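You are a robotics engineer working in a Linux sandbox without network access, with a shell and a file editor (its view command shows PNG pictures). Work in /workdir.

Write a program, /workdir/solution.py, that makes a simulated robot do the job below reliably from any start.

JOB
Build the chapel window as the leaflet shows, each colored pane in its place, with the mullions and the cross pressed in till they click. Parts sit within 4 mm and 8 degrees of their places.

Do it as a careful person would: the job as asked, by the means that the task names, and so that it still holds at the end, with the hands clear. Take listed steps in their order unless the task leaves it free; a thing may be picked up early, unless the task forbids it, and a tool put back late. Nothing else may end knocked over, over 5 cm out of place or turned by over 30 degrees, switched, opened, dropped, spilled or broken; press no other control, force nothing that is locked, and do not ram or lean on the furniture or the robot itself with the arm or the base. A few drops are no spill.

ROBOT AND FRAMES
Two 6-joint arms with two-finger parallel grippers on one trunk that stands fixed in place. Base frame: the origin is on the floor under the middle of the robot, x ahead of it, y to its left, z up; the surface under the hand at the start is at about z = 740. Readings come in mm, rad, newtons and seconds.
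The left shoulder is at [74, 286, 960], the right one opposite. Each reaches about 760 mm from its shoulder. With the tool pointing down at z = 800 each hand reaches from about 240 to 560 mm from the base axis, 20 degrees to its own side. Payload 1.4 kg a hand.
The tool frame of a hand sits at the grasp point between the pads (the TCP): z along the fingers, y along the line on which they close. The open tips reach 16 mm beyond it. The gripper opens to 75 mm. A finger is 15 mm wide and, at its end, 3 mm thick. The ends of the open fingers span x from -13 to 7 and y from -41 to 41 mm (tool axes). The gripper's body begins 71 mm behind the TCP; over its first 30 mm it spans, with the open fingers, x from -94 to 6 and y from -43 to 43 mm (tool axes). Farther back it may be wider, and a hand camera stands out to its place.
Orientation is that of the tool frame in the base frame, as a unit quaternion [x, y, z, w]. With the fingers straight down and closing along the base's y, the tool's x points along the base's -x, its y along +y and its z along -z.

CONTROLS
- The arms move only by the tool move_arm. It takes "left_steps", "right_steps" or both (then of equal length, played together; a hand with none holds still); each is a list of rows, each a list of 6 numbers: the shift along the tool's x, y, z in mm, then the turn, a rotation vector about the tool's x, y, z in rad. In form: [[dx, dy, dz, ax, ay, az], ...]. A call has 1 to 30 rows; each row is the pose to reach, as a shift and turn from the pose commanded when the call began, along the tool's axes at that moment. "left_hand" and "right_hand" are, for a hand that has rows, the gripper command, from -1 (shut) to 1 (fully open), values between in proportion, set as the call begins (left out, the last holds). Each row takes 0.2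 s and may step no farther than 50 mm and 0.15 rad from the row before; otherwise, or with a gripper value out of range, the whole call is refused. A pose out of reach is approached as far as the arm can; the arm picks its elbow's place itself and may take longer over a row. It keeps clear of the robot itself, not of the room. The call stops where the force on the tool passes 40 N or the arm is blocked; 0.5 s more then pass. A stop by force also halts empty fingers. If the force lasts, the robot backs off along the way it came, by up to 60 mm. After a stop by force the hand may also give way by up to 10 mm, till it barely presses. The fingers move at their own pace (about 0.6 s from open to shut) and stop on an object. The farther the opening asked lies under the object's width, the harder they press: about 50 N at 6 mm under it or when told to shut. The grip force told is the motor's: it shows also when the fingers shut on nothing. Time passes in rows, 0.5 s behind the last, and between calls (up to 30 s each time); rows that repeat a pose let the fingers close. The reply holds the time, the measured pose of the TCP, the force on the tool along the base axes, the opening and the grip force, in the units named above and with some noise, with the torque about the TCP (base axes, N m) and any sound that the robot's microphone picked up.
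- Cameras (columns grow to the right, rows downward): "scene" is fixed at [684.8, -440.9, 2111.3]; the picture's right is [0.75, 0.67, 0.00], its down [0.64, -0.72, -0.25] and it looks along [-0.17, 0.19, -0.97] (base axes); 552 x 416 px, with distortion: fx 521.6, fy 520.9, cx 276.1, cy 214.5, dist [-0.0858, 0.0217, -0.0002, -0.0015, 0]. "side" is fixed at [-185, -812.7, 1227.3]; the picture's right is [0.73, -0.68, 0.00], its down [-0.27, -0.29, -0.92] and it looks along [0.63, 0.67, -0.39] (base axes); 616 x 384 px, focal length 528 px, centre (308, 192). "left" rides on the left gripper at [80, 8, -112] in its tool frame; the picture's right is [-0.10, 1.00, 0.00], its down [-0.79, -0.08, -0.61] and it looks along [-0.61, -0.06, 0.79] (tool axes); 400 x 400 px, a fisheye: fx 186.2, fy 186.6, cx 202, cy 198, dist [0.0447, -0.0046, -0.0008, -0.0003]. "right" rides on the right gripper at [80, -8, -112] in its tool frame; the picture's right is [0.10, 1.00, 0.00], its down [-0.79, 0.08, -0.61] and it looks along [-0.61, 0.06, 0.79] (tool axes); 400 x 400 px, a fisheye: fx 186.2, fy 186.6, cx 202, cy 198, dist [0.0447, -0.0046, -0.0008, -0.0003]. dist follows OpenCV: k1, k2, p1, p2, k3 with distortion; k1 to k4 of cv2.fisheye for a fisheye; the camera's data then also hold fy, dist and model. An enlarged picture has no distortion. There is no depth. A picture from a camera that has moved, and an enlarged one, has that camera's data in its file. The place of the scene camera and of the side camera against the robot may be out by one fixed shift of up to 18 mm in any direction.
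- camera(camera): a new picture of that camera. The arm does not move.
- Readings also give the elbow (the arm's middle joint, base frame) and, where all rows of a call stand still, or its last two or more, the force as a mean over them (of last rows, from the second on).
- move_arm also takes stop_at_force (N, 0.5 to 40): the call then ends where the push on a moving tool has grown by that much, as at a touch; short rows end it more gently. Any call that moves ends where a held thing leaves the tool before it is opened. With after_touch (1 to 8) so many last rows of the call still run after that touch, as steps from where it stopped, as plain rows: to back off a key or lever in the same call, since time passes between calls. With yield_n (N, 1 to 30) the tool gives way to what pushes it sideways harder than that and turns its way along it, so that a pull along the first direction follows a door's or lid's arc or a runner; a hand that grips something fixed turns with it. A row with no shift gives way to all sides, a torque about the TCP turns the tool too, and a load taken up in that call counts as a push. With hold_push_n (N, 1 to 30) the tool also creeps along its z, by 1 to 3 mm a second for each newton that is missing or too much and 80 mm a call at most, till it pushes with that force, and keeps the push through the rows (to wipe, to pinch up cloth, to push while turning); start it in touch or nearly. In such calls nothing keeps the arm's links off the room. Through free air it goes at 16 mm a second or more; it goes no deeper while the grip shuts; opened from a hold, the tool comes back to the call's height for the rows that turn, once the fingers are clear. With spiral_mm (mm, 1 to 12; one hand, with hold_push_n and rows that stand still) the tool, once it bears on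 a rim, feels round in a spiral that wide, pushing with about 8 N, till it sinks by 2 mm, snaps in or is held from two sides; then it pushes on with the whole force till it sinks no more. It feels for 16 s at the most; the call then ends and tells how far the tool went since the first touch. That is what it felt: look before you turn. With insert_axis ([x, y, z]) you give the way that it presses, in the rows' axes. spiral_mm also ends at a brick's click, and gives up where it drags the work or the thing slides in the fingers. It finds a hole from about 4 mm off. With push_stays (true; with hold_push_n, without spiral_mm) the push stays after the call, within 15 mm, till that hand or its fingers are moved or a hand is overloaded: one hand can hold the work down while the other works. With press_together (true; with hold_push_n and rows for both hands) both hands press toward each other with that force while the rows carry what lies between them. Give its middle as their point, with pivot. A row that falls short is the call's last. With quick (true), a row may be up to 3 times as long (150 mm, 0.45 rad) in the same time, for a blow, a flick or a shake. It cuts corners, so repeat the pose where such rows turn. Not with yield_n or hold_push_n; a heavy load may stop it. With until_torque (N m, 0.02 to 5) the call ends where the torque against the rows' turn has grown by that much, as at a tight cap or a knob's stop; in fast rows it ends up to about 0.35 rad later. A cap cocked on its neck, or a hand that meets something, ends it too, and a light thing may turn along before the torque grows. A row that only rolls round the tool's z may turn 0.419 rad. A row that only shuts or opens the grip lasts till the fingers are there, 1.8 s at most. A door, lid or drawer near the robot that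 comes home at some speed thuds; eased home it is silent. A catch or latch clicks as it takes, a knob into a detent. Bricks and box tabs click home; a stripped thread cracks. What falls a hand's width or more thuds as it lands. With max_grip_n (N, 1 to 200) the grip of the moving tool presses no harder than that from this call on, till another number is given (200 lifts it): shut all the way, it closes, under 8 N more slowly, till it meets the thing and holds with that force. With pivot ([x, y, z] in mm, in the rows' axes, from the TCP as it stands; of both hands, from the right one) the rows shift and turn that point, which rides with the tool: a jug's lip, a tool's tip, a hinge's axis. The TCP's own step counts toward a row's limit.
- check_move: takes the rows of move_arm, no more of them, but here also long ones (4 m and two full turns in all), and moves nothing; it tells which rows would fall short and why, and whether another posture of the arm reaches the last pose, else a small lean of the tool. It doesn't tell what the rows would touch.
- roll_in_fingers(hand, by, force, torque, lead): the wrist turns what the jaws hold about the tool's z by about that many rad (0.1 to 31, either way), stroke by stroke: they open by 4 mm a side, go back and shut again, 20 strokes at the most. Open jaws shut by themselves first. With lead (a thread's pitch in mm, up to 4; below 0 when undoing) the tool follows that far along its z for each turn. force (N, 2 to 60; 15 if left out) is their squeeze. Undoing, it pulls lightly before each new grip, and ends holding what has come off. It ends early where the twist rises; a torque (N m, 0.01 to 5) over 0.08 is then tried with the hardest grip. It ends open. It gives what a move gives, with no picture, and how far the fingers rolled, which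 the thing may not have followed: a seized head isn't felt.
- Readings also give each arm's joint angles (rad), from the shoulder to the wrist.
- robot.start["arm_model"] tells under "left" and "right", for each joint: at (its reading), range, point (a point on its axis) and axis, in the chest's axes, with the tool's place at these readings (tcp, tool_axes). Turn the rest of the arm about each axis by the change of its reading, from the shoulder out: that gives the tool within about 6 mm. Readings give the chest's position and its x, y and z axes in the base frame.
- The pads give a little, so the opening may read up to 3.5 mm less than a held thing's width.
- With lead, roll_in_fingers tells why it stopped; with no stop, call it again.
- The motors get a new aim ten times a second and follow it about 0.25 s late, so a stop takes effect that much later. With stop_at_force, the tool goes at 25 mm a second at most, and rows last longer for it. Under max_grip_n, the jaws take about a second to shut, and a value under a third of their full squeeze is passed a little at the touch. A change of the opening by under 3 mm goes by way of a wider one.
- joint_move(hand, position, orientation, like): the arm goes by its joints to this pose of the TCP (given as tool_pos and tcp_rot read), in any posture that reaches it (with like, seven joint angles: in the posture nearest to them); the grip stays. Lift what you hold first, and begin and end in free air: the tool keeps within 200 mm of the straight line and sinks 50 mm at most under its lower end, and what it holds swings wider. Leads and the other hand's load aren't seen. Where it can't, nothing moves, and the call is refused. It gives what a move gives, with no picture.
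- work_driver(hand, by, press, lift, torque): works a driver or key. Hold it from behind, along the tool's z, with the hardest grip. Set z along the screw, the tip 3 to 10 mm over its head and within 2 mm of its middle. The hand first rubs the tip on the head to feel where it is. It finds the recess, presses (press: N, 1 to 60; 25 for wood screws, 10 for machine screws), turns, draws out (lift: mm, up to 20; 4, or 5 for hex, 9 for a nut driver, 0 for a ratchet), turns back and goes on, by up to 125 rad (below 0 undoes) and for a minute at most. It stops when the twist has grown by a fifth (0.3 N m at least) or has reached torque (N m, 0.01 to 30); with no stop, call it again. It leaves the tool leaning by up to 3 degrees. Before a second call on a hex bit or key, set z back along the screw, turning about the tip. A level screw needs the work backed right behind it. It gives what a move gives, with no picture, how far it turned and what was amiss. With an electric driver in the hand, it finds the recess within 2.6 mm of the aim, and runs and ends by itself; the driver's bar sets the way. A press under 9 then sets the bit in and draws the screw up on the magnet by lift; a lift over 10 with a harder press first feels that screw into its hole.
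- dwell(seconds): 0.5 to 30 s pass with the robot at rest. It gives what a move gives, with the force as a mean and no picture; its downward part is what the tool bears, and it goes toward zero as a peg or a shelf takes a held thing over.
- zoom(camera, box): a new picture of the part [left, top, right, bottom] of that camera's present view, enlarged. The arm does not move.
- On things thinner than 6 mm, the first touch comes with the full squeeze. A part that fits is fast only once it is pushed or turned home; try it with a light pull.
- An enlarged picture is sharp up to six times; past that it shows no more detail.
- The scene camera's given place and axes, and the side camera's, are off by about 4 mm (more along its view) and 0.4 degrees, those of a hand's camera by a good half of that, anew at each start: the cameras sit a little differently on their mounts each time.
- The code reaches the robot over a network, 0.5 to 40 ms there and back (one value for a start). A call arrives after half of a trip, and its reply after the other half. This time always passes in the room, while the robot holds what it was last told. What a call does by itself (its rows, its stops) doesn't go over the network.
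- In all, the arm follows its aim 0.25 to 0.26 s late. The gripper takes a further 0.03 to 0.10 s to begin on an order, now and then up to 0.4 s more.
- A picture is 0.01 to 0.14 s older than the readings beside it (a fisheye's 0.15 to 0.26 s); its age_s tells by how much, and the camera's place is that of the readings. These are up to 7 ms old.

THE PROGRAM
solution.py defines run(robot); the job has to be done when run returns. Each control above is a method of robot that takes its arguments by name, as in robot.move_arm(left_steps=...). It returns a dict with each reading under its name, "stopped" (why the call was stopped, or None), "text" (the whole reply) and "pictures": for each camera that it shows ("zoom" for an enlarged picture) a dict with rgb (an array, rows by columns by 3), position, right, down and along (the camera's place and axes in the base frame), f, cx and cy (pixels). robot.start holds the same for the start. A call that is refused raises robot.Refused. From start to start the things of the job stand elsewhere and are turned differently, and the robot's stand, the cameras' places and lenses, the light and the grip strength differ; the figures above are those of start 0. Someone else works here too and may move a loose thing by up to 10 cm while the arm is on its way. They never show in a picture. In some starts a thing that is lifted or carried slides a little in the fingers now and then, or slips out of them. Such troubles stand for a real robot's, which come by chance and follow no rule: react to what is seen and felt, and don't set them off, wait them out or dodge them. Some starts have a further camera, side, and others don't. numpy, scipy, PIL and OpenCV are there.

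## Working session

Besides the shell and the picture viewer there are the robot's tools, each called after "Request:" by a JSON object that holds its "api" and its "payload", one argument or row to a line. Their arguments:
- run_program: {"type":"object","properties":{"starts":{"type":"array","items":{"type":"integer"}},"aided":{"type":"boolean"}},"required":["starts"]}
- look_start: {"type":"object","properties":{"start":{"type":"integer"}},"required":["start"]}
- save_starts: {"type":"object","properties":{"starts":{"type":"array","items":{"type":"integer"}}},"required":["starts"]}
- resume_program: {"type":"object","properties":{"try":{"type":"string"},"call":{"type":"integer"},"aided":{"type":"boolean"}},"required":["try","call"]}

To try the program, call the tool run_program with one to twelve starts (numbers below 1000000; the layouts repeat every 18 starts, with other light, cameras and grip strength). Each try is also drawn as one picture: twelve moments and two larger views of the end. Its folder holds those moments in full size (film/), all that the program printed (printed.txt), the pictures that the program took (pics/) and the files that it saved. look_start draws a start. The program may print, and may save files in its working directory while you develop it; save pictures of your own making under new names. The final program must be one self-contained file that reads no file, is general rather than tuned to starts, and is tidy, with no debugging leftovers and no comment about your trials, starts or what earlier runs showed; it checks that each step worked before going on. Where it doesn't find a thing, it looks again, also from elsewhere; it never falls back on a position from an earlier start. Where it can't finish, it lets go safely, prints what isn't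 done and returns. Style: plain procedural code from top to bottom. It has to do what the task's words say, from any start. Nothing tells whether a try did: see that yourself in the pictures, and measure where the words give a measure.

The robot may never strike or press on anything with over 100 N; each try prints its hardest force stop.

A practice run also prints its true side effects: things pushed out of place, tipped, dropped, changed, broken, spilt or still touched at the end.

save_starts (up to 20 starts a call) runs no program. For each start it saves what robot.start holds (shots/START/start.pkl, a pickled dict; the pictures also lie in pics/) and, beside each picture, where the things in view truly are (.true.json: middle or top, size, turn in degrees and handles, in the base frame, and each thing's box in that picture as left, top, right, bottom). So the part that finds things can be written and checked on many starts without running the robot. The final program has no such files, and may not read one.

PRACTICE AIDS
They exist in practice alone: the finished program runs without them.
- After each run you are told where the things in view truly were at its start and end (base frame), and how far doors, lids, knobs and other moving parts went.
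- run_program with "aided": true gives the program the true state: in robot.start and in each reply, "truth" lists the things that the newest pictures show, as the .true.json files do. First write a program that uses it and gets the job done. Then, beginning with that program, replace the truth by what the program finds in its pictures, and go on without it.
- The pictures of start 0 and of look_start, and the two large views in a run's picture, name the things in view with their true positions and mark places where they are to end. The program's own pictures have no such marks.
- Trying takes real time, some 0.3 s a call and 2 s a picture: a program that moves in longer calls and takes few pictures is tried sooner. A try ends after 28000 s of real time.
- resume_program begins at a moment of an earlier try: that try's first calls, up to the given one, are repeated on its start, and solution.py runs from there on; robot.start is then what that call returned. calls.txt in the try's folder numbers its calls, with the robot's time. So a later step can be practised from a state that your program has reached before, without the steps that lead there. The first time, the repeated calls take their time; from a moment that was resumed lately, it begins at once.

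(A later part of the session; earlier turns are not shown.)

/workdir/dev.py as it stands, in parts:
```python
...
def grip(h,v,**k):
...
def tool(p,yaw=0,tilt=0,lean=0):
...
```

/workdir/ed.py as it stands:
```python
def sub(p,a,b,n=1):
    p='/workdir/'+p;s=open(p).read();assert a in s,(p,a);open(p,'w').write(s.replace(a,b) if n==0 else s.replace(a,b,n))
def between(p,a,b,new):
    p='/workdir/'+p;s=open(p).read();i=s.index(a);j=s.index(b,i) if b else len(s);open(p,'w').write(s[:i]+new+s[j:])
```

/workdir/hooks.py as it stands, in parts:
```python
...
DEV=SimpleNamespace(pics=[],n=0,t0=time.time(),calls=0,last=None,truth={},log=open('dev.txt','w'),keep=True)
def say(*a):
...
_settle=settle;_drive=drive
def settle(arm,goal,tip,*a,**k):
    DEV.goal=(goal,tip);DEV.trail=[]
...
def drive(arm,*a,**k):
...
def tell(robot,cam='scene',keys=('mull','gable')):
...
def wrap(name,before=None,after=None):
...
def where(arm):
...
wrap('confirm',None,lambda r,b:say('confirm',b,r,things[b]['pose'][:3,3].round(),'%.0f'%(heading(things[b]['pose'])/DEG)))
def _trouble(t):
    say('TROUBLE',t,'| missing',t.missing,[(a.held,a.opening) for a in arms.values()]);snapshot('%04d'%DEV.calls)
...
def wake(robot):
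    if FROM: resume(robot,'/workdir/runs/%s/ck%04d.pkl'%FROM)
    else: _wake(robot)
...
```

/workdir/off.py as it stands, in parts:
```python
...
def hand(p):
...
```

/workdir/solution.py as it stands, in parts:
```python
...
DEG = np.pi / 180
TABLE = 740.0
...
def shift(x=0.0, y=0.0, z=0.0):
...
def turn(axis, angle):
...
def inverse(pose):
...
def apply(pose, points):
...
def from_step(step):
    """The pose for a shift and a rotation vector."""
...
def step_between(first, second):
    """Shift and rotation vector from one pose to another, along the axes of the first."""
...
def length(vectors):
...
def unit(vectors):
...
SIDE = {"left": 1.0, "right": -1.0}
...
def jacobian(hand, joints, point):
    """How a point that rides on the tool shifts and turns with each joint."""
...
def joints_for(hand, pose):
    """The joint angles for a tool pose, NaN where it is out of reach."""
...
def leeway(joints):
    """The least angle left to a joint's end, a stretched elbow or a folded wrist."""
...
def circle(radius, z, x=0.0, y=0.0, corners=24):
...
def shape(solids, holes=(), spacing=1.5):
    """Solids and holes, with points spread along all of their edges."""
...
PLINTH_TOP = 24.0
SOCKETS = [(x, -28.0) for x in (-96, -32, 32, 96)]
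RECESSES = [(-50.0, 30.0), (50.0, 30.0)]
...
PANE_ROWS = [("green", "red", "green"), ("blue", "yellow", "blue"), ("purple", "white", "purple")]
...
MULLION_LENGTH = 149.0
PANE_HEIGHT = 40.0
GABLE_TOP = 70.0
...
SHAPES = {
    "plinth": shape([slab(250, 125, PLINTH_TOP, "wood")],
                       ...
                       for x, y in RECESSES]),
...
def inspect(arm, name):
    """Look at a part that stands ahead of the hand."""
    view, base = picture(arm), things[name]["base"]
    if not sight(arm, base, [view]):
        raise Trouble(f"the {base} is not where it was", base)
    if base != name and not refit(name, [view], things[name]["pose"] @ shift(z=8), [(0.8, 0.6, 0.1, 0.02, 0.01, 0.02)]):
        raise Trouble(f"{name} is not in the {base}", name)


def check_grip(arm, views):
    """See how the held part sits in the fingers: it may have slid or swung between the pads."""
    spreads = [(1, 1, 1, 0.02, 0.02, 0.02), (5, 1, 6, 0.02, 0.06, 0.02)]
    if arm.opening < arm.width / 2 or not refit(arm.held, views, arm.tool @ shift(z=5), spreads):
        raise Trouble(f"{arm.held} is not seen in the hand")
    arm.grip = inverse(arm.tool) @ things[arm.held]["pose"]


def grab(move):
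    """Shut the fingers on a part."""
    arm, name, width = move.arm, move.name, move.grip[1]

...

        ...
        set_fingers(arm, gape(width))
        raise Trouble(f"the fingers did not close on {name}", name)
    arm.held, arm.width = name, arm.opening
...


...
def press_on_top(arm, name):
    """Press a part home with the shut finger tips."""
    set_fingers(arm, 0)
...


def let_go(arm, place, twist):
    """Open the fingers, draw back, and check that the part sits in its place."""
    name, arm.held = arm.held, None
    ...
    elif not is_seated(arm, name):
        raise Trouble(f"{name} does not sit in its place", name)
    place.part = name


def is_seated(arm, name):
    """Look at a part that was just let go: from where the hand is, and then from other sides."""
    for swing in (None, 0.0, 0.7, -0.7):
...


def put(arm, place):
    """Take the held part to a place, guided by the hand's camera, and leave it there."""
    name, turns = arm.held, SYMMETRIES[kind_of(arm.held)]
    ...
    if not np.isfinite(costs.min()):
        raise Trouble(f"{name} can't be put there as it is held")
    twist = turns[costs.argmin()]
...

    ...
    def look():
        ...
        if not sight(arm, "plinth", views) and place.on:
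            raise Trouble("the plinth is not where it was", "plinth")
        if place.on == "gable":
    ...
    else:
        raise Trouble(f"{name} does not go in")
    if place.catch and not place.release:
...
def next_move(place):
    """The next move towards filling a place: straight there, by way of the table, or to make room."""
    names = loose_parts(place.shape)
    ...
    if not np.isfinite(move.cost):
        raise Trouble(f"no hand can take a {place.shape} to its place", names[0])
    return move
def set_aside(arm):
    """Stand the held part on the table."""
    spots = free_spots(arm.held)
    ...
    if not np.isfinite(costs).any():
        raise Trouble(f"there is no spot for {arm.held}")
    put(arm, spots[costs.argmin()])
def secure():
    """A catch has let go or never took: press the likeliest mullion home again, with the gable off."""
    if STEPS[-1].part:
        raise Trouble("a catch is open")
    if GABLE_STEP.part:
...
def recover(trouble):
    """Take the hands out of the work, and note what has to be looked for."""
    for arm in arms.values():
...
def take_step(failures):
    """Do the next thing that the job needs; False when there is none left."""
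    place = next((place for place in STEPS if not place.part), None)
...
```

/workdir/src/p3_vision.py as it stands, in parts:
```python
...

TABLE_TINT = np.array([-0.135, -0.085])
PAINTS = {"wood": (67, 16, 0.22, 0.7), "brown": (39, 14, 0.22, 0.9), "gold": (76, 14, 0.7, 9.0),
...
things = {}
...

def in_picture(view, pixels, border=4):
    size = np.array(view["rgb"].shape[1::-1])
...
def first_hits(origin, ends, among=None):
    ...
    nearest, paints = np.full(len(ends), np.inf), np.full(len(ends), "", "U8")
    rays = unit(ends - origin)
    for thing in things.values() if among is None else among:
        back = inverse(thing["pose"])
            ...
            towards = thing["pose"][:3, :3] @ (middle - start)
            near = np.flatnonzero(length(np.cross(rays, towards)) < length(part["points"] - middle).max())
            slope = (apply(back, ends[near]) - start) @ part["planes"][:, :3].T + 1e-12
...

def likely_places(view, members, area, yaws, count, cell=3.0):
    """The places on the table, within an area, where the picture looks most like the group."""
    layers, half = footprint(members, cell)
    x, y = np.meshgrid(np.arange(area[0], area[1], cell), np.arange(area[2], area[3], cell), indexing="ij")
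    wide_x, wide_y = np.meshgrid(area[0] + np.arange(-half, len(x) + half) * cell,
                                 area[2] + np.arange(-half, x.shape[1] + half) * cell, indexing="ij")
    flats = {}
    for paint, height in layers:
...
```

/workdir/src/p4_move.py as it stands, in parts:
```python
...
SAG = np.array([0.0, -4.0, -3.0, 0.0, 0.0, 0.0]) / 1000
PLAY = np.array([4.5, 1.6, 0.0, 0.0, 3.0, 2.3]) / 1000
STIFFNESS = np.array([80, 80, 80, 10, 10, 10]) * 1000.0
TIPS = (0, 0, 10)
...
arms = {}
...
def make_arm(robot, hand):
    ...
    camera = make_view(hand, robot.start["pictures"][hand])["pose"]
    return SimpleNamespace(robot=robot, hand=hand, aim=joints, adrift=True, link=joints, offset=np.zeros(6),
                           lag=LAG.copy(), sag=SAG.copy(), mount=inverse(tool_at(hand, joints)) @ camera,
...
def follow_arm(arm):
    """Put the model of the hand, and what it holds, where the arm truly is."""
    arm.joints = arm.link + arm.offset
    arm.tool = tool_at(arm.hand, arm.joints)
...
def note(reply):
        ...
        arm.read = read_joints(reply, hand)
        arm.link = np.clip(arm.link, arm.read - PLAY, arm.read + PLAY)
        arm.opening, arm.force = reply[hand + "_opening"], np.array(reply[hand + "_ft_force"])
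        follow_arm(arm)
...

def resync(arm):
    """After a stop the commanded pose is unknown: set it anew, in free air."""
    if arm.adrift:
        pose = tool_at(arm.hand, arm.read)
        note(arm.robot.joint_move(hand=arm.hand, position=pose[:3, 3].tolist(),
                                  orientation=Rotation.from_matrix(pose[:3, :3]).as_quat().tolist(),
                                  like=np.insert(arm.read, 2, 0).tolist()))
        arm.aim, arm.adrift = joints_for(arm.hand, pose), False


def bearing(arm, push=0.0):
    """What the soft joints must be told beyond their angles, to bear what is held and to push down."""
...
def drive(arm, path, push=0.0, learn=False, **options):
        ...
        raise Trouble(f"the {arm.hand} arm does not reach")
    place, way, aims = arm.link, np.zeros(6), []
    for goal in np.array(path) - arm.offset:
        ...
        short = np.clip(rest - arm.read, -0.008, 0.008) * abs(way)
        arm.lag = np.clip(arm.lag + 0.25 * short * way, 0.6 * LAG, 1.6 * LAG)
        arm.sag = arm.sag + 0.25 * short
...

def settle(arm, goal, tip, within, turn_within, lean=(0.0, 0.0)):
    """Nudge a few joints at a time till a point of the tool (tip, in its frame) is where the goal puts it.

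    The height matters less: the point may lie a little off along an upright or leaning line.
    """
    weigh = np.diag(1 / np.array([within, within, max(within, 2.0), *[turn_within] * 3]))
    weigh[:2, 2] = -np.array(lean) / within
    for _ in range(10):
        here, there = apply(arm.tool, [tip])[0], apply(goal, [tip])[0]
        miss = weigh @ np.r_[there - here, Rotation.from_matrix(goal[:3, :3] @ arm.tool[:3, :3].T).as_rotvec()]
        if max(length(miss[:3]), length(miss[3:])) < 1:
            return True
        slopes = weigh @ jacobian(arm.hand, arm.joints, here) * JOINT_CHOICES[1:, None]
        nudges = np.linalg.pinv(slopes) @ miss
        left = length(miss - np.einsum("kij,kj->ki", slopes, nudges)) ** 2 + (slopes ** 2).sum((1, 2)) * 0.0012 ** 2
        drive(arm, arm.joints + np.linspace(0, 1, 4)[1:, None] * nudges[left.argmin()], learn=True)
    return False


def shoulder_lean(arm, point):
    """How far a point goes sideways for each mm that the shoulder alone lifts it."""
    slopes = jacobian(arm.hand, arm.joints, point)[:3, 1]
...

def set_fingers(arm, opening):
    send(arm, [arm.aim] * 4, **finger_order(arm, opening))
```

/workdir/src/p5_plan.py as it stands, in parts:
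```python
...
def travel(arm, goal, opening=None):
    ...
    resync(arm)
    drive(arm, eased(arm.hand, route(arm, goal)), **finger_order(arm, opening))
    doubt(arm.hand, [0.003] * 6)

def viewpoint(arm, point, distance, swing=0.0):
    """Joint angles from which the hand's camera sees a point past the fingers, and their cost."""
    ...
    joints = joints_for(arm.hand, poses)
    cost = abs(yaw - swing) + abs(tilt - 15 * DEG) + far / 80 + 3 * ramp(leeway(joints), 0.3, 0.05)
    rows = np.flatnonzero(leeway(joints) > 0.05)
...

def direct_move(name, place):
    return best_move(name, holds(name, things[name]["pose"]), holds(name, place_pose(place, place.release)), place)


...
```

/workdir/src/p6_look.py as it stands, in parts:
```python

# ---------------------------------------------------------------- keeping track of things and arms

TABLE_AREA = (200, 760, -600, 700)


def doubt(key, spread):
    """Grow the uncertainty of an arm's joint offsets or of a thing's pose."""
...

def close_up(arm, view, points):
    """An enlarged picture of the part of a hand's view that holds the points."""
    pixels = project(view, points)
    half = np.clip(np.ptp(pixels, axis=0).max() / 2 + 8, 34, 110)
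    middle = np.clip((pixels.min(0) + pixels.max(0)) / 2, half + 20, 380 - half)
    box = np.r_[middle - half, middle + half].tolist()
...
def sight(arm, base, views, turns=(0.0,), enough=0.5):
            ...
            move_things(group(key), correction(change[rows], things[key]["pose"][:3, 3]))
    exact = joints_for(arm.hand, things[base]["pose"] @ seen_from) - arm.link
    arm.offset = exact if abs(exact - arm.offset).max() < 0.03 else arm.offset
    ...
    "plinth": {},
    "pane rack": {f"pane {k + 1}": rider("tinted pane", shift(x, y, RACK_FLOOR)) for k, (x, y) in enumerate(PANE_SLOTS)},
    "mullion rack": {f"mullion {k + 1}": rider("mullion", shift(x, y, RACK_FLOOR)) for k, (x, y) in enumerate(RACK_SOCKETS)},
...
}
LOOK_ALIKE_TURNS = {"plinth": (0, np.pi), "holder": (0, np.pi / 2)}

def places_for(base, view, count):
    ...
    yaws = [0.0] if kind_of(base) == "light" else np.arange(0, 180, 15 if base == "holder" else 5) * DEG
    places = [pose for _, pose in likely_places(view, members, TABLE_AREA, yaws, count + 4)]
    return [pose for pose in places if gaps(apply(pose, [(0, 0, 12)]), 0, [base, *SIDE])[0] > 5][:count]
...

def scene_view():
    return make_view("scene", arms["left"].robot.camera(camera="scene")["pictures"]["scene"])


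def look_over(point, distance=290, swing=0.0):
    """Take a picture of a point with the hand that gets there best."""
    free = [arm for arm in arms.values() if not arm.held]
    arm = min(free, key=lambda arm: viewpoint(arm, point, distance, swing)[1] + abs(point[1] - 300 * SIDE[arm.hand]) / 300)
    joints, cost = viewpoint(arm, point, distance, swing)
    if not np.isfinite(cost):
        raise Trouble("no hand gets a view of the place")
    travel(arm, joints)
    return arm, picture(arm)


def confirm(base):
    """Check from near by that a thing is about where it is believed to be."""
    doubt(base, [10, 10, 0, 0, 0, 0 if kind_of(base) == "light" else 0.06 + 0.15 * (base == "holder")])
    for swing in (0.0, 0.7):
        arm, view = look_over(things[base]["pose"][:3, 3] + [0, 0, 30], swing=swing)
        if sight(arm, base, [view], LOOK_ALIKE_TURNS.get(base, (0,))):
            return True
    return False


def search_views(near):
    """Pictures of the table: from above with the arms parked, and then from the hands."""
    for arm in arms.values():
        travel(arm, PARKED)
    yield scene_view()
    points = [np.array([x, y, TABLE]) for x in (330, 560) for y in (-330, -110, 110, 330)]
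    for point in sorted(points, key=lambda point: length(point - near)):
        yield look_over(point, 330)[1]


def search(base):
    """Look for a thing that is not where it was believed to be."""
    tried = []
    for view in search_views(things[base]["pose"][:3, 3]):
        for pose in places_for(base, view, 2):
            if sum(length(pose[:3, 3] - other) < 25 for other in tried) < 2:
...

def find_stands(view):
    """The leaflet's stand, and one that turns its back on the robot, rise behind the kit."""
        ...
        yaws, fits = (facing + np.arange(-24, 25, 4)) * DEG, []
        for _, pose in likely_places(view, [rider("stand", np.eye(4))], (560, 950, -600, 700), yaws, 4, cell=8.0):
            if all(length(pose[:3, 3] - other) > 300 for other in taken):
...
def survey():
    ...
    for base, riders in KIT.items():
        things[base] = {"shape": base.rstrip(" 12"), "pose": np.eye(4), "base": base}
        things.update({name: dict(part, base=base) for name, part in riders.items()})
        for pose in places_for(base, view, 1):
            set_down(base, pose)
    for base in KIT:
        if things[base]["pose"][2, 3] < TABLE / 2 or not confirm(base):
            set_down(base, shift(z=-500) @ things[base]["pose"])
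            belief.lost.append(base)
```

```bash
cd /workdir
python3 - <<'E'
from ed import *
p='src/p4_move.py'
sub(p,'PLAY = np.array([4.5, 1.6, 0.0, 0.0, 3.0, 2.3]) / 1000\n','')
sub(p,'adrift=True, link=joints, offset','adrift=True, read=joints, offset')
sub(p,'arm.joints = arm.link + arm.offset','arm.joints = arm.read + arm.offset')
sub(p,'        arm.link = np.clip(arm.link, arm.read - PLAY, arm.read + PLAY)\n','')
between(p,'    place, way, aims = arm.link','        arm.lag = np.clip','''    resync(arm)
    place, way, aims = arm.read, np.zeros(6), []
    for goal in np.array(path) - arm.offset:
        moves = abs(goal - place) > 0.0005
        way, place = np.where(moves, np.sign(goal - place), way), np.where(moves, goal, place)
        aims.append(place + way * arm.lag)
    take_up = arm.read + 0.8 * np.sign(aims[0] - arm.read) * arm.lag
    send(arm, np.array([take_up, *aims, aims[-1], aims[-1], place]) + bearing(arm, push), **options)
    if learn:
        short = np.clip(place - arm.read, -0.008, 0.008) * abs(way)
''')
sub(p,'"""After a stop the commanded pose is unknown: set it anew, in free air."""','"""After a stop the commanded pose is unknown: set it anew."""')
between(p,'def settle(','def shoulder_lean','''def settle(arm, goal, tip, within, turn_within, lean=(0.0, 0.0)):
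    """Nudge a few joints at a time till a point of the tool (tip, in its frame) is where the goal puts it.

    The height matters less: the point may lie a little off along an upright or leaning line.
    Tells whether it was about there already.
    """
    weigh = np.diag(1 / np.array([within, within, max(within, 2.0), *[turn_within] * 3]))
    weigh[:2, 2] = -np.array(lean) / within
    for count in range(10):
        here, there = apply(arm.tool, [tip])[0], apply(goal, [tip])[0]
        miss = weigh @ np.r_[there - here, Rotation.from_matrix(goal[:3, :3] @ arm.tool[:3, :3].T).as_rotvec()]
        if max(length(miss[:3]), length(miss[3:])) < (1 if count else 1.3):
            break
        slopes = weigh @ jacobian(arm.hand, arm.joints, here) * JOINT_CHOICES[1:, None]
        nudges = np.linalg.pinv(slopes) @ miss
        left = length(miss - np.einsum("kij,kj->ki", slopes, nudges)) ** 2 + (slopes ** 2).sum((1, 2)) * 0.0012 ** 2
        drive(arm, arm.joints + np.linspace(0, 1, 4)[1:, None] * nudges[left.argmin()], learn=True)
    return count == 0


''')
sub(p,'''def set_fingers(arm, opening):
''','''def set_fingers(arm, opening):
    resync(arm)
''')
p='src/p5_plan.py'
sub(p,'''    resync(arm)
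    drive(arm, eased(arm.hand, route''','''    drive(arm, eased(arm.hand, route''')
sub(p,'def viewpoint(arm, point, distance, swing=0.0):','def viewpoint(arm, point, distance, swing, slant):')
sub(p,'abs(tilt - 15 * DEG)','abs(tilt - slant)')
sub(p,'''def direct_move(name, place):
    return best_move(name, holds(name, things[name]["pose"]), holds(name, place_pose(place, place.release)), place)
''','''def direct_move(name, place, widths=None):
    taking = {(hand, grip): costs for (hand, grip), costs in holds(name, things[name]["pose"]).items()
              if not widths or grip[1] in widths}
    return best_move(name, taking, holds(name, place_pose(place, place.release)), place)
''')

p='src/p3_vision.py'
sub(p,'''def in_picture(''','''def rays(view, pixels):
    """The directions in which pixels look."""
    lens = np.diag([*view["focal"], 1.0])
    lens[:2, 2] = view["centre"] - 0.5
    undistort = cv2.fisheye.undistortPoints if view["fisheye"] else cv2.undistortPoints
    flat = undistort(np.array(pixels, float).reshape(-1, 1, 2), lens, np.array(view["dist"], float))[:, 0]
    return unit(np.c_[flat, np.ones(len(flat))]) @ view["pose"][:3, :3].T


def in_picture(''')
sub(p,'''    rays = unit(ends - origin)
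''','''    ways = unit(ends - origin)
''')
sub(p,'np.cross(rays, towards)','np.cross(ways, towards)')
open('/workdir/'+p,'a').write('''

def at_height(view, pixels, height):
    """The points that pixels show, if these lie at a height over the table."""
    eye, ways = view["pose"][:3, 3], rays(view, pixels)
    return eye + ways * (TABLE + height - eye[2]) / np.minimum(ways[:, 2:], -0.05)


def stray_paint(view, paint):
    """A map that is 1 where a paint shows that no known thing accounts for, 0 where one does, and else negative."""
    shown = paint_map(view, paint) > 0.5
    pixels, eye = np.r_[[(0, 0)], np.argwhere(shown)[:, ::-1]], view["pose"][:3, 3]
    ends = at_height(view, pixels, 0)
    stands = [thing for thing in things.values() if thing["shape"] in ("stand", "shelf")]
    known = np.zeros(shown.shape, np.uint8)
    known[pixels[:, 1], pixels[:, 0]] = (first_hits(eye, ends)[1] == paint) | (first_hits(eye, ends, stands)[0] < 1)
    margin = int(3 * view["focal"][0] / (eye[2] - TABLE)) + 1
    return np.where(shown, 1 - cv2.dilate(known, np.ones((2 * margin + 1,) * 2, np.uint8)), -0.7).astype(np.float32)


def stray_patches(view, paint, near):
    """The pixels of each patch of stray paint over the table, large and near ones first."""
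    count, labels = cv2.connectedComponents((stray_paint(view, paint) > 0).astype(np.uint8))
    patches = []
    for label in np.flatnonzero(np.bincount(labels.ravel(), minlength=count)[1:] > 8) + 1:
        pixels = np.argwhere(labels == label)[:, ::-1]
        point = at_height(view, [pixels.mean(0)], 15)[0]
        area = len(pixels) * (length(point - view["pose"][:3, 3]) / view["focal"][0]) ** 2
        if 60 < area < 25000 and (abs(point[:2] - TABLE_MIDDLE) < TABLE_REACH).all():
            patches.append((length((point - near)[:2]) / 150 - np.log(min(area, 1500)), pixels))
    return [pixels for _, pixels in sorted(patches, key=lambda patch: patch[0])]


FACES = np.array([np.eye(4), turn(X, np.pi), *(turn(axis, way * np.pi / 2) for axis in (X, Y) for way in (1, -1))])


def likely_poses(view, shape_name, pixel):
    """Poses of a part, on any of its faces or leaning, in which it covers the stray paint round a pixel best."""
    solids = SHAPES[shape_name]["solids"]
    inside = np.vstack([chance.dirichlet([1.5 / len(part["points"])] * len(part["points"]), 50) @ part["points"]
                        for part in solids if part["paint"] == solids[0]["paint"]])
    middle, stray = inside.mean(0), stray_paint(view, solids[0]["paint"])
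    poses = (turn(Z, np.arange(0, 360, 45) * DEG)[:, None] @ FACES).reshape(-1, 4, 4)
    poses[:, :3, 3] = [at_height(view, [pixel], -apply(pose, inside - middle)[:, 2].min())[0] for pose in poses]
    eye, reach = view["pose"][:3, 3], length(inside - middle).max()
    for scatter in np.repeat([1.0, 0.6, 0.35, 0.2, 0.1], 3):
        noise = chance.normal(size=(len(poses), 40, 7)) * scatter * (np.arange(40) > 0)[:, None]
        noise[:, ::2, [3, 4, 6]] = 0
        tries = poses[:, None].repeat(40, 1)
        turns = Rotation.from_rotvec((noise[..., 3:6] * [0.25, 0.25, 0.3]).reshape(-1, 3)).as_matrix()
        tries[..., :3, :3] = turns.reshape(-1, 40, 3, 3) @ tries[..., :3, :3]
        tries[..., :3, 3] += noise[..., :3] * [0.2, 0.2, 0] * reach + 0.1 * noise[..., 6:] * (eye - tries[..., :3, 3])
        points = apply(tries, inside - middle)
        pixels = project(view, points)
        spread = pixels - pixels.mean(-2, keepdims=True)
        scores = (np.sqrt(abs(np.linalg.det(spread.swapaxes(-1, -2) @ spread)))
                  * sample(stray, pixels.reshape(-1, len(inside), 2)).mean(1).reshape(len(poses), -1))
        lowest = points[..., 2].min(-1) - TABLE
        scores -= abs(scores) * (0.5 * ramp(lowest, -4, -20) + 0.08 * ramp(lowest, 4, 40))
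        poses, best = tries[np.arange(len(poses)), scores.argmax(1)], scores.max(1)
    return poses[np.argsort(-best)] @ shift(*-middle)
''')
sub(p,'''TABLE_TINT =''','''TABLE_MIDDLE, TABLE_REACH = np.array([480, 50]), np.array([280, 650])
TABLE_TINT =''')
sub(p,'''def likely_places(view, members, area, yaws, count, cell=3.0):
    """The places on the table, within an area, where the picture looks most like the group."""
    layers, half = footprint(members, cell)
    x, y = np.meshgrid(np.arange(area[0], area[1], cell), np.arange(area[2], area[3], cell), indexing="ij")
    wide_x, wide_y = np.meshgrid(area[0] + np.arange(-half, len(x) + half) * cell,
                                 area[2] + np.arange(-half, x.shape[1] + half) * cell, indexing="ij")
''','''def likely_places(view, members, yaws, count, middle=TABLE_MIDDLE, reach=TABLE_REACH, cell=3.0):
    """The places on the table, within reach of a middle, where the picture looks most like the group."""
    layers, half = footprint(members, cell)
    x, y = np.meshgrid(*(np.arange(m - r, m + r, cell) for m, r in zip(middle, reach)), indexing="ij")
    wide_x, wide_y = np.meshgrid(x[0, 0] + np.arange(-half, len(x) + half) * cell,
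                                 y[0, 0] + np.arange(-half, x.shape[1] + half) * cell, indexing="ij")
''')

p='src/p6_look.py'
sub(p,'''TABLE_AREA = (200, 760, -600, 700)


''','')
sub(p,'# ---------------------------------------------------------------- keeping track of things and arms\n\n','# ---------------------------------------------------------------- keeping track of things and arms\n\n')
sub(p,'likely_places(view, members, TABLE_AREA, yaws, count + 4)','likely_places(view, members, yaws, count + 4)')
sub(p,'likely_places(view, [rider("stand", np.eye(4))], (560, 950, -600, 700), yaws, 4, cell=8.0)','likely_places(view, [rider("stand", np.eye(4))], yaws, 4, (755, 50), (195, 650), 8.0)')
sub(p,'seen_from) - arm.link','seen_from) - arm.read')
sub(p,'''def close_up(arm, view, points):
    """An enlarged picture of the part of a hand's view that holds the points."""
    pixels = project(view, points)
    half = np.clip(np.ptp(pixels, axis=0).max() / 2 + 8, 34, 110)
''','''def close_up(arm, view, points):
    """An enlarged picture of the part of a hand's view that holds the points."""
    pixels = project(view, points)
    half = np.clip(np.ptp(pixels, axis=0).max() / 2 + 8, 34, 120)
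''')
between(p,'def scene_view():','def find_stands','''def scene_view():
    """A picture from above, with the camera's place set right by the things that are known."""
    view = make_view("scene", arms["left"].robot.camera(camera="scene")["pictures"]["scene"])
    names = [name for base in RACKS if base not in belief.lost for name in group(base)]
    if names:
        move, found, _ = fit(names, [view], np.array([*TABLE_MIDDLE, TABLE]), np.diag([10, 10, 8, 0.005, 0.005, 0.01]))
        view["pose"] = inverse(move) @ view["pose"] if found > 0.4 else view["pose"]
    return view


def look_over(point, distance=290, swing=0.0, slant=15 * DEG):
    """Take a picture of a point with the hand that gets there best."""
    views = [(*viewpoint(arm, point, distance, swing, slant), arm) for arm in arms.values() if not arm.held]
    joints, cost, arm = min(views, key=lambda view: view[1] + abs(point[1] - 300 * SIDE[view[2].hand]) / 300)
    if not np.isfinite(cost):
        raise Trouble("no hand gets a view of the place")
    travel(arm, joints)
    return arm, picture(arm)


def confirm(base):
    """Check from near by that a thing is about where it is believed to be."""
    doubt(base, [10, 10, 0, 0, 0, 0 if kind_of(base) == "light" else 0.06 + 0.15 * (base == "holder")])
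    for swing in (0.0, 0.7):
        arm, view = look_over(things[base]["pose"][:3, 3] + [0, 0, 30], swing=swing)
        if sight(arm, base, [view], LOOK_ALIKE_TURNS.get(base, (0,))):
            return True
    return False


def search_views(near):
    """Pictures of the table: from above with the arms parked, and then from the hands."""
    for arm in arms.values():
        travel(arm, PARKED)
    yield scene_view()
    points = [np.array([x, y, TABLE]) for x in (330, 560) for y in (-330, -110, 110, 330)]
    for point in sorted(points, key=lambda point: length(point - near)):
        yield look_over(point, 330)[1]


def search_rack(base):
    """Look for a thing that stands upright, but not where it was believed to."""
    tried, believed = [], things[base]["pose"]
    for view in search_views(believed[:3, 3]):
        for pose in places_for(base, view, 2):
            if sum(length(pose[:3, 3] - other) < 25 for other in tried) < 2:
                tried.append(pose[:3, 3])
                set_down(base, pose)
                if confirm(base):
                    return
                set_down(base, believed)
    raise Trouble(f"the {base} was not found", base)


def middle_of(name):
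    points = SHAPES[things[name]["shape"]]["points"]
    return apply(things[name]["pose"], [(points.min(0) + points.max(0)) / 2])[0]


def outline_of(name):
    return apply(things[name]["pose"], SHAPES[things[name]["shape"]]["points"])


def best_pose(name, poses, views, spread):
    """Fit a part from several poses and keep the best; gives the share of its outline that was found."""
    fits = []
    for pose in poses:
        things[name]["pose"] = pose
        move, found, _ = fit([name], views, middle_of(name), np.diag(spread), search=False)
        fits.append((found, move @ pose))
    found, things[name]["pose"] = max(fits, key=lambda result: result[0])
    return found


def bed_down(name):
    """Level a part that lies about flat, and let it rest on what is just under it."""
    pose, middle = things[name]["pose"], middle_of(name)
    axis = abs(pose[2, :3]).argmax()
    tilt = np.cross(pose[:3, axis] * np.sign(pose[2, axis]), [0, 0, 1])
    level = length(tilt) < 0.08
    move_things([name], correction(np.r_[0, 0, 0, tilt * level], middle))
    gap = gaps(outline_of(name), 0, [name, *SIDE]).min()
    set_down(name, shift(z=-gap * (abs(gap) < 10)) @ things[name]["pose"])
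    doubt(name, [3, 3, 0, 0, 0, 0.03] if level else [3, 3, 1, 0.03, 0.03, 0.03])


def locate(name, point, swing):
    """Look near a point for a part that may lie in any way."""
    shape_name, things[name]["pose"] = things[name]["shape"], NOWHERE
    arm, view = look_over(point, 240, swing)
    for base in RACKS:
        if length(things[base]["pose"][:3, 3] - point) < 250:
            sight(arm, base, [view])
    for pixels in stray_patches(view, SHAPES[shape_name]["solids"][0]["paint"], point)[:2]:
        zoom = close_up(arm, view, at_height(view, pixels + 1.5 * (pixels - pixels.mean(0)) / 3, 0))
        poses = likely_poses(zoom, shape_name, project(zoom, at_height(view, [pixels.mean(0)], 0))[0])
        if best_pose(name, poses[:16], [zoom], [5, 5, 10, 0.15, 0.15, 0.1]) > 0.55:
            heights = SHAPES[shape_name]["points"][:, 2]
            ends = [close_up(arm, view, outline_of(name)[heights == z]) for z in (heights.min(), heights.max())]
            half = shift(z=heights.max() / 2)
            turns = half @ (FACES[:2, None] @ turn(Z, np.array([0, np.pi / 2]))).reshape(-1, 4, 4) @ inverse(half)
            if best_pose(name, things[name]["pose"] @ turns, ends, [2, 2, 5, 0.05, 0.05, 0.05]) > 0.55:
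                bed_down(name)
                arm, view = look_over(middle_of(name), 240, swing + 0.7, 35 * DEG)
                if sight(arm, name, [view, close_up(arm, view, outline_of(name))], enough=0.55):
                    return True
                break
        things[name]["pose"] = NOWHERE
    things[name]["pose"] = NOWHERE
    return False


def search_part(name):
    """Look for a part that has fallen or was moved: where it last was, and then wherever its paint shows."""
    things[name].setdefault("last", middle_of(name) if things[name]["pose"][2, 3] > 0 else np.r_[TABLE_MIDDLE, TABLE])
    things[name].update(base=name, pose=NOWHERE)
    last, paint, tried = things[name]["last"], SHAPES[things[name]["shape"]]["solids"][0]["paint"], []
    for view in search_views(last):
        points = [at_height(view, [pixels.mean(0)], 15)[0] for pixels in stray_patches(view, paint, last)[:2]]
        for point in points + [last] * (not tried):
            visits = sum(length(point - other) < 40 for other in tried)
            tried.append(point)
            if visits < 3 and locate(name, point, (0.0, -0.7, 0.5)[visits]):
                del things[name]["last"]
                return
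    raise Trouble(f"{name} was not found", name)


''')
sub(p,'''LOOK_ALIKE_TURNS =''','''RACKS = ("plinth", "pane rack", "mullion rack", "holder")
NOWHERE = shift(z=-500)
LOOK_ALIKE_TURNS =''')
sub(p,'''        things[base] = {"shape": base.rstrip(" 12"), "pose": np.eye(4), "base": base}
        things.update({name: dict(part, base=base) for name, part in riders.items()})
''','''        things[base] = {"shape": base.rstrip(" 12"), "pose": np.eye(4), "base": base}
        things.update({name: dict(part, base=base) for name, part in riders.items()})
        set_down(base, NOWHERE)
''')
sub(p,'''        if things[base]["pose"][2, 3] < TABLE / 2 or not confirm(base):
            set_down(base, shift(z=-500) @ things[base]["pose"])
''','''        if things[base]["pose"][2, 3] < 0 or not confirm(base):
            set_down(base, NOWHERE)
''')
E
cat > src/p7_job.py <<'E'


# ---------------------------------------------------------------- handling a part

def top_of(name):
    return apply(things[name]["pose"], [(0, 0, SHAPES[things[name]["shape"]]["points"][:, 2].max())])[0]


def inspect(arm, name):
    """Look at a part that stands ahead of the hand."""
    view, base = picture(arm), things[name]["base"]
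    if not sight(arm, base, [view]):
        raise Trouble(f"the {base} is not where it was", base)
    if base != name and not refit(name, [view], things[name]["pose"] @ shift(z=8), [(0.8, 0.6, 0.1, 0.02, 0.01, 0.02)]):
        raise Trouble(f"{name} is not in the {base}", name)


def check_grip(arm, views):
    """See how the held part sits in the fingers: it may have slid or swung between the pads."""
    spreads = [(1, 0.6, 1, 0.008, 0.01, 0.008), (5, 0.6, 6, 0.008, 0.06, 0.008), (10, 0.6, 12, 0.008, 0.25, 0.008)]
    if arm.opening < arm.width / 2 or not refit(arm.held, views, arm.tool @ shift(z=5), spreads):
        raise Trouble(f"{arm.held} is not seen in the hand")
    arm.grip = inverse(arm.tool) @ things[arm.held]["pose"]


def grab(move):
    """Shut the fingers on a part."""
    arm, name, width = move.arm, move.name, move.grip[1]

    def goal(rise=0.0):
        return shift(z=rise) @ things[name]["pose"] @ move.grasp

    belief.tried.append((name, arm.hand, move.grip))
    above = outline_of(name)[:, 2].max() - apply(goal(), [(6, 0, 16)])[0, 2] + 18
    travel(arm, joints_for(arm.hand, goal(above)), gape(width))
    inspect(arm, name)
    settle(arm, goal(above - 5), TIPS, 2.0, 0.03)
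    slide(arm, goal(4))
    sight(arm, things[name]["base"], [picture(arm)])
    settle(arm, goal(), TIPS, 0.8, 0.015)
    set_fingers(arm, 0)
    if not max(0.8, width - 4.5) < arm.opening < width + 3:
        set_fingers(arm, gape(width))
        raise Trouble(f"the fingers did not close on {name}", name)
    miss = step_between(goal(), arm.tool)
    arm.held, arm.width, things[name]["base"] = name, arm.opening, arm.hand
    arm.grip = inverse(move.grasp @ from_step(miss * [1, 0, 1, 0, 1, 0]))
    for place in STEPS:
        place.part = None if place.part == name else place.part


def pick(move):
    grab(move)
    slide(move.arm, shift(z=45) @ move.arm.tool)
    check_grip(move.arm, [picture(move.arm)])


def catches_due():
    return sum(place.catch for place in STEPS if place.part)


def press_home(arm, catches):
    """Push straight down, harder each time, till so many catches have been heard to take; then ease off."""
    for push in (3.0, 4.5, 6.0):
        drive(arm, [joints_for(arm.hand, shift(z=-1.5) @ arm.tool)], push)
        if belief.latched >= catches:
            break
    if push > 3:
        drive(arm, [arm.joints], 3.0)


def press_on_top(arm, name):
    """Press a part home with the shut finger tips."""
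    set_fingers(arm, 0)
    corners = np.array([(6, 0, 15.6), (-7.4, 0, 15.6)])
    tip = corners[apply(arm.tool, corners)[:, 2].argmin()]
    goal = shift(*top_of(name) - apply(arm.tool, [tip])[0]) @ arm.tool
    for _ in range(3):
        slide(arm, shift(z=6) @ goal)
        settle(arm, shift(z=4) @ goal, tip, 1.0, 0.05)
        slide(arm, goal)
        press_home(arm, catches_due())
        if belief.latched >= catches_due():
            break
    slide(arm, shift(z=25) @ arm.tool)


def let_go(arm, place):
    """Open the fingers, draw back, and check that the part sits in its place."""
    name, arm.held = arm.held, None
    things[name].update(base="plinth" if place.on else name, pose=place_pose(place))
    if place.on:
        place.part = name
    else:
        set_down(name, place.pose)
        doubt(name, [2, 2, 0, 0, 0, 0.03])
    set_fingers(arm, arm.width + 10)
    slide(arm, shift(z=50) @ arm.tool)
    if place.on and not is_seated(arm, name):
        things[name]["pose"], place.part = place_pose(place, place.entry), None
        raise Trouble(f"{name} does not sit in its place", name)


def is_seated(arm, name):
    """Look at a part that was just let go: from where the hand is, and then from other sides."""
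    for swing in (None, 0.0, 0.7, -0.7):
        arm, view = (arm, picture(arm)) if swing is None else look_over(middle_of(name), 230, swing, 30 * DEG)
        if not sight(arm, "plinth", [view]):
            continue
        seat, views = things[name]["pose"], [view, close_up(arm, view, outline_of(name))]
        seen = refit(name, views, seat, [(1, 1, 1.5, 0.02, 0.02, 0.02), (2, 2, 6, 0.05, 0.05, 0.03)], 0.5)
        off = abs(outline_of(name) - apply(seat, SHAPES[things[name]["shape"]]["points"]))
        if not seen or off.max() > 3.5 or kind_of(name) in ("pane", "mullion"):
            things[name]["pose"] = seat
        if seen and off.max() < (6 if kind_of(name) in ("cross", "mullion") else 3.5):
            return True
    return False


def put(arm, place):
    """Take the held part to a place, guided by the hand's camera, and leave it there."""
    name, turns = arm.held, SYMMETRIES[kind_of(arm.held)]
    costs = working_costs(arm, place_pose(place, place.release) @ turns @ inverse(arm.grip), arm.width + 10, 0.2)
    if not np.isfinite(costs.min()):
        raise Trouble(f"{name} can't be put there as it is held")
    twist = turns[costs.argmin()]
    foot, dropped = apply(inverse(twist), [(0, 0, 0)]), place.release > place.entry

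    def goal(rise):
        return place_pose(place, rise) @ twist @ inverse(arm.grip)

    def foot_now():
        return apply(things[name]["pose"], foot)[0]

    def height():
        return foot_now()[2] - place_pose(place)[2, 3]

    def look():
        view = picture(arm)
        mouth = apply(place_pose(place, place.entry), circle(place.span, 0, corners=8))
        views = [view, close_up(arm, view, np.vstack([mouth, foot_now()]))]
        check_grip(arm, views)
        if not sight(arm, "plinth", views) and place.on:
            raise Trouble("the plinth is not where it was", "plinth")
        if place.on == "gable":
            refit("gable", views, things["gable"]["pose"], [(1.2, 0.6, 0.3, 0.01, 0.002, 0.005)])

    def line_up():
        slide(arm, goal(place.entry + 9))
        for count in range(5):
            lean = shoulder_lean(arm, foot_now())
            start = shift(*lean * (6.5 if dropped else 8.5)) @ goal(place.entry + 6)
            if settle(arm, start, apply(arm.grip, foot)[0], 0.7, 0.012, lean) and count or count and not place.on:
                break
            look()

    def enter():
        low = max(place.release, place.entry - 7)
        for push in (0.0, 0.0, 0.3) if dropped else (0.8, 2.0):
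            dip(arm, foot_now(), height() - low, push)
            if height() < low + 2.2:
                return True
        return False

    asides = (-40, 40) if name == "gable" and abs(arm.grip[1, 1]) > 0.7 else (0,)
    hovers = joints_for(arm.hand, goal(place.entry + 25) @ shift(y=np.array(asides)))
    travel(arm, hovers[leeway(hovers).argmax()])
    look()
    for _ in range(4):
        line_up()
        if enter():
            break
    else:
        raise Trouble(f"{name} does not go in")
    if place.catch and not place.release:
        slide(arm, goal(0))
        press_home(arm, catches_due() + 1)
    let_go(arm, place)
    if place.catch and place.release:
        press_on_top(arm, name)


# ---------------------------------------------------------------- the job

RECESS_DEPTH, SOCKET_DEPTH, GABLE_DEPTH, BOSS_DEPTH = 6.0, 16.0, 11.0, 12.0
MULLION_TOP = PLINTH_TOP - SOCKET_DEPTH + MULLION_LENGTH
WINDOW = SOCKETS[0][1]
STEPS = [
    *(make_place("light", shift(x, y, PLINTH_TOP - RECESS_DEPTH), "plinth", RECESS_DEPTH, span=25) for x, y in RECESSES),
    *(make_place("mullion", shift(x, y, PLINTH_TOP - SOCKET_DEPTH), "plinth", SOCKET_DEPTH, span=25, catch=True)
      for x, y in SOCKETS),
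    *(make_place(paint + " pane", shift(x, WINDOW, z), "plinth", MULLION_TOP - z, MULLION_TOP - z + 0.5, span=42)
      for z, paints in zip(PLINTH_TOP + PANE_HEIGHT * np.arange(3), PANE_ROWS) for x, paint in zip((-64, 0, 64), paints)),
    make_place("gable", shift(0, WINDOW, MULLION_TOP - GABLE_DEPTH), "plinth", GABLE_DEPTH, GABLE_DEPTH + 1.5, span=110),
    make_place("cross", shift(z=GABLE_TOP - BOSS_DEPTH), "gable", BOSS_DEPTH, 5.0, span=22, catch=True),
]
MULLION_STEPS, GABLE_STEP = STEPS[2:6], STEPS[-2]


def loose_parts(shape_name):
    placed = [place.part for place in STEPS]
    return [name for name, thing in things.items() if thing["shape"] == shape_name and name not in placed]


def next_move(place):
    """The next move towards filling a place: straight there, by way of the table, or to make room."""
    names = loose_parts(place.shape)
    move = cheapest(direct_move(name, place) for name in names)
    if move.cost > 1.8:
        move = cheapest([move, move_by_table(names, place)])
    for name in names:
        if not np.isfinite(move.cost):
            points = [things[name]["pose"][:3, 3], place_pose(place)[:3, 3]]
            others = list(in_the_way(name, place, [other for other in loose_parts("mullion") if other != name]))
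            move = move_by_table(others, MULLION_STEPS[-1], points) if others else move
    if not np.isfinite(move.cost):
        raise Trouble(f"no hand can take a {place.shape} to its place", names[0])
    return move


def set_aside(arm):
    """Stand the held part on the table."""
    spots = free_spots(arm.held)
    poses = np.array([spot.pose for spot in spots]).reshape(-1, 1, 4, 4) @ SYMMETRIES[kind_of(arm.held)]
    costs = working_costs(arm, poses @ inverse(arm.grip), gape(arm.width)).min(1)
    if not np.isfinite(costs).any():
        raise Trouble(f"there is no spot for {arm.held}")
    put(arm, spots[costs.argmin()])


def loosest_mullion():
    """The place whose mullion stands farthest from true; those that were pressed again already count less."""
    places, offs = [place for place in MULLION_STEPS if place.part], []
    arm, view = look_over(np.mean([top_of(place.part) for place in places], 0) - [0, 0, 50], 260, slant=35 * DEG)
    if not sight(arm, "plinth", [view]):
        raise Trouble("the plinth is not where it was", "plinth")
    for place in places:
        seat = things[place.part]["pose"] = place_pose(place)
        top = top_of(place.part)
        refit(place.part, [close_up(arm, view, [top - [0, 0, 25]]), view], seat @ shift(z=8),
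              [(0.3, 0.3, 1, 0.006, 0.006, 0.01), (0.3, 0.3, 1, 0.04, 0.04, 0.02)])
        offs.append(top_of(place.part) - top)
    last = [place for place in STEPS if place.part][-1]
    scores = [min(length(off), 3) - abs(place.pose[0, 3] - last.pose[0, 3]) / 100 - belief.reseated.count(place.part)
              for place, off in zip(places, offs)]
    return places[np.argmax(scores)]


def secure():
    """A catch has let go or never took: press the likeliest mullion home again, with the gable off."""
    if STEPS[-1].part or len(belief.reseated) > 10:
        raise Trouble("a catch is open")
    if GABLE_STEP.part:
        move = move_by_table(["gable"], GABLE_STEP)
        pick(move)
        put(move.arm, move.place)
        return
    place, catches = loosest_mullion(), belief.latched + 1
    belief.reseated.append(place.part)
    move = direct_move(place.part, place, widths=[18])
    move = move if move.cost < 2.5 else direct_move(place.part, place)
    if np.isfinite(move.cost):
        grab(move)
        slide(move.arm, place_pose(place) @ inverse(move.arm.grip))
        press_home(move.arm, catches)
        let_go(move.arm, place)


def recover(trouble):
    """Take the hands out of the work, and note what has to be looked for."""
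    if trouble.missing and trouble.missing not in belief.lost:
        belief.lost.append(trouble.missing)
    for arm in arms.values():
        if arm.held:
            set_fingers(arm, 0)
        if arm.held and arm.opening < arm.width / 2:
            belief.lost.insert(0, arm.held)
            things[arm.held]["base"], arm.held = arm.held, None
        for place in MULLION_STEPS:
            if arm.held and length((things[arm.held]["pose"] - place_pose(place))[:3, 3]) < 4:
                let_go(arm, place)
        if clearance(arm.hand, arm.joints, arm.opening, load_of(arm)) < 15:
            slide(arm, shift(z=40) @ arm.tool)


def take_step(failures):
    """Do the next thing that the job needs; False when there is none left."""
    place = next((place for place in STEPS if not place.part), None)
    carrier = next((arm for arm in arms.values() if arm.held), None)
    if "plinth" not in things:
        survey()
    elif belief.lost:
        (search_rack if belief.lost[0] in RACKS else search_part)(belief.lost[0])
        belief.lost.pop(0)
    elif loose_parts("tinted pane"):
        name_panes()
    elif carrier and things[carrier.held]["shape"] == place.shape and failures % 3:
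        put(carrier, place)
    elif carrier:
        set_aside(carrier)
    elif belief.latched < catches_due():
        secure()
    elif place:
        belief.reseated.clear()
        move = next_move(place)
        pick(move)
        put(move.arm, move.place)
    else:
        return False
    return True


def finish(robot):
    """Set down what is still held, take the hands away, and tell what is not done."""
    for arm in arms.values():
        try:
            if arm.held:
                set_aside(arm)
            travel(arm, PARKED)
        except (Trouble, robot.Refused) as error:
            print("The", arm.hand, "hand could not get clear:", error)
    left = [place.shape for place in STEPS if not place.part]
    if left:
        print("Not in place:", ", ".join(left))
    if belief.latched < catches_due():
        print("Not all catches have clicked home.")


def run(robot):
    wake(robot)
    trouble, failures, done = None, 0, 0
    while failures < 8:
        try:
            if trouble:
                recover(trouble)
            trouble = None
            if not take_step(failures):
                break
        except (Trouble, robot.Refused) as error:
            trouble, failures = error if isinstance(error, Trouble) else Trouble(str(error)), failures + 1
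        filled = sum(bool(place.part) for place in STEPS)
        if filled > done:
            done, failures = filled, 0
    if trouble:
        print("Given up:", trouble)
    finish(robot)
E
python3 - <<'E'
from ed import *
sub('hooks.py',"def _trouble(t):","""_sight=sight
def sight(arm,base,views,*a,**k):
    o=arm.offset.copy();T=arm.tool;P=things[base]['pose'];r=_sight(arm,base,views,*a,**k)
    with open('sights.pkl','ab') as f: pickle.dump(dict(call=DEV.calls,hand=arm.hand,base=base,ok=r,n=len(views),held=arm.held,aim=arm.aim,read=arm.read,before=o,after=arm.offset,P0=P,P1=things[base]['pose'],sag=arm.sag),f)
    if r and len(views)>1: say('   look',(inverse(things[base]['pose'])@arm.tool-inverse(P)@T)[:3,3].round(1),where(arm))
    return r
wrap('loosest_mullion',None,lambda r:say('loosest',r.part,[(p.part[-1],(top_of(p.part)-apply(place_pose(p),[(0,0,149)])[0]).round(1)) for p in MULLION_STEPS if p.part],tell(DEV.robot,keys=('mull',))))
wrap('locate',None,lambda r,n,p,s:say('locate',n,p.round(),r,middle_of(n).round(),things[n]['pose'][2,:3]))
def _trouble(t):""")
E
python3 build.py hooks.py && python3 -m pyflakes solution.py 2>/dev/null | head; python3 -c "import solution"; python3 t24.py 0 3
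```

```text
0 4s r38/24(0.1) r38/24(0.0) l16/24(0.1) l16/32(0.2) l16/48(0.5) l16/64(0.7) r56/40(0.3) r5/32(0.7) r56/24(0.0) r56/40(0.3) r56/24(0.2) r56/24(0.0) r56/40(0.3) r56/24(0.2) r5/32(0.6) r28/24(0.9) r38/40(0.5)
3 32s l38/24(0.0) l38/24(0.0) l16/32(0.3) l16/40(0.3) l16/40(0.4) l16/48(0.5) [p2@291,159]r56/24(1.6)l56/24(0.0) l56/48(0.5) [p3@299,-40]r56/24(1.7)l56/32(0.2) l56/56(0.7) [p8@394,20]r56/24(1.6)l56/24(0.0) r56/56(0.7) [p4@385,-8]r56/24(1.6)l56/24(0.0) [p7@280,-121]r56/24(1.6)l56/24(0.0) r56/48(1.4) l28/32(0.2) l38/32(0.4)
```

```bash
cd /workdir && python3 - <<'E'
from ed import *
sub('src/p7_job.py','''off.max() < (6 if kind_of(name) in ("cross", "mullion") else 3.5):''','''off.max() < {"cross": 6, "mullion": 12}.get(kind_of(name), 3.5):''')
E
for r in 18 21 24 28; do grep -n "seated.*False" runs/028_start$r/dev.txt; done; ls runs/028_start18 | grep tr_.*scene; grep -B12 "seated pane . False" runs/028_start21/dev.txt | cut -c1-110 | head -14;  grep -B12 "seated pane . False" runs/028_start28/dev.txt | cut -c1-110 | head -14; grep -B12 "seated pane . False" runs/028_start18/dev.txt | cut -c1-110 | head -14
```

```text
193:[259 667s] seated pane 4 False
295:[397 1003s] seated pane 6 False
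342:[468 1207s] seated pane 7 False
575:[768 2150s] seated mullion 3 False
323:[448 1293s] seated pane 9 False
tr_0259_scene.png
tr_0333_scene.png
tr_0349_scene.png
tr_0367_scene.png
tr_0402_scene.png
tr_0417_scene.png
tr_0482_scene.png
[386 977s]   fit#141 plinth 1 found 0.81 move [-0.5 -1.7 -1.2] [-0.   0.1 -0.1]
[387 979s]   fit#142 pane 6 2 found 0.00 move [ 0.3 -0.   0.7] [-0.1  0.3  0.1]
[387 979s]   fit#143 pane 6 2 found 0.00 move [-0.4  0.   0.6] [-0.2  1.7 -0.1]
[389 984s]   fit#144 plinth 1 found 0.78 move [-0.7 -1.6 -0.7] [ 0.2 -0.  -0.4]
[390 986s]   fit#145 pane 6 2 found 0.00 move [ 1. -0.  3.] [ 0.1  0.1 -0. ]
[390 986s]   fit#146 pane 6 2 found 0.00 move [ 0.1 -0.   3.7] [ 0.   0.5 -0.1]
[392 992s]   fit#147 plinth 1 found 0.84 move [-1.4  4.7 -1.2] [0.3 0.2 0.3]
[393 994s]   fit#148 pane 6 2 found 0.00 move [ 0.1 -0.   0.1] [ 0.1 -0.2 -0.2]
[393 994s]   fit#149 pane 6 2 found 0.00 move [ 0.2 -0.   0. ] [ 0.1 -1.4 -0.2]
[396 1001s]   fit#150 plinth 1 found 0.70 move [-1.7 -3.3 -0.1] [-0.1  0.  -0.4]
[397 1003s]   fit#151 pane 6 2 found 0.00 move [0.2 0.  0.2] [ 0.1 -0.  -0.3]
[397 1003s]   fit#152 pane 6 2 found 0.00 move [0.2 0.1 0.2] [ 0.3 -0.  -0.2]
[397 1003s] seated pane 6 False
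--
[434 1246s]   fit#146 plinth 1 found 0.85 move [-0.8 -1.3 -1.8] [-0.1  0.2 -0.1]
[435 1248s]   fit#147 pane 9 2 found 0.67 move [-2.  -4.2 -7.4] [ 4.1 -1.4 -0.8]
[435 1248s]   fit#148 pane 9 2 found 0.73 move [ -0.9  -1.8 -12.9] [ 3.3  0.3 -0.9]
[440 1264s]   fit#149 plinth 1 found 0.93 move [ 1.5 -1.2  0.5] [-0.3 -0.1  0.2]
[441 1267s]   fit#150 pane 9 2 found 0.00 move [0. 0. 0.] [0. 0. 0.]
[441 1267s]   fit#151 pane 9 2 found 0.00 move [0. 0. 0.] [0. 0. 0.]
[443 1275s]   fit#152 plinth 1 found 0.85 move [0.5 2.4 0. ] [0.2 0.1 0.2]
[444 1277s]   fit#153 pane 9 2 found 0.00 move [0.2 0.2 1.3] [-0.3  0.2 -0.1]
[444 1278s]   fit#154 pane 9 2 found 0.37 move [ -1.   -1.9 -19.1] [ 3.4  0.2 -0.6]
[447 1291s]   fit#155 plinth 1 found 0.89 move [-3.4 -7.5  1.7] [-0.3  0.2 -0.5]
[448 1293s]   fit#156 pane 9 2 found 0.03 move [ 0.1  0.2 -0.5] [ 0.  -0.1 -0. ]
[448 1293s]   fit#157 pane 9 2 found 0.00 move [ 0.   0.3 -7. ] [2.6 6.3 0.8]
[448 1293s] seated pane 9 False
[243 621s]   fit#88 plinth 1 found 0.85 move [ 1.9 -0.5  0.4] [ 0.1 -0.1 -0.1]
[244 623s]   fit#89 pane 4 2 found 0.00 move [ 0.4 -0.   0.5] [ 0.   0.3 -0. ]
[244 623s]   fit#90 pane 4 2 found 0.00 move [ 0.4 -0.   1.6] [ 0.5  0.1 -0.3]
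[249 639s]   fit#91 plinth 1 found 0.88 move [-2.8  0.8 -3.8] [ 0.3  0.3 -0.3]
[250 641s]   fit#92 pane 4 2 found 0.00 move [-0.3  0.  -1.6] [-0.1 -0.2  0. ]
[250 641s]   fit#93 pane 4 2 found 0.00 move [-0.1  0.  -2.9] [-0.  -0.2  0. ]
[252 647s]   fit#94 plinth 1 found 0.90 move [ 1.4 -0.5  0.8] [-0.  -0.2 -0.1]
[253 648s]   fit#95 pane 4 2 found 0.00 move [ 0.1 -0.   0.1] [ 0.3 -0.  -0.2]
[253 649s]   fit#96 pane 4 2 found 0.00 move [ 0.  -0.   0.5] [ 2.   0.  -0.4]
[258 665s]   fit#97 plinth 1 found 0.85 move [-2.6 -1.9 -1.2] [-0.1  0.2 -0.2]
[259 666s]   fit#98 pane 4 2 found 0.00 move [ 0.1 -0.   0.5] [-0.1  0.1  0. ]
[259 667s]   fit#99 pane 4 2 found 0.00 move [-0.   0.   0.6] [-0.4  0.2  0.1]
[259 667s] seated pane 4 False
```

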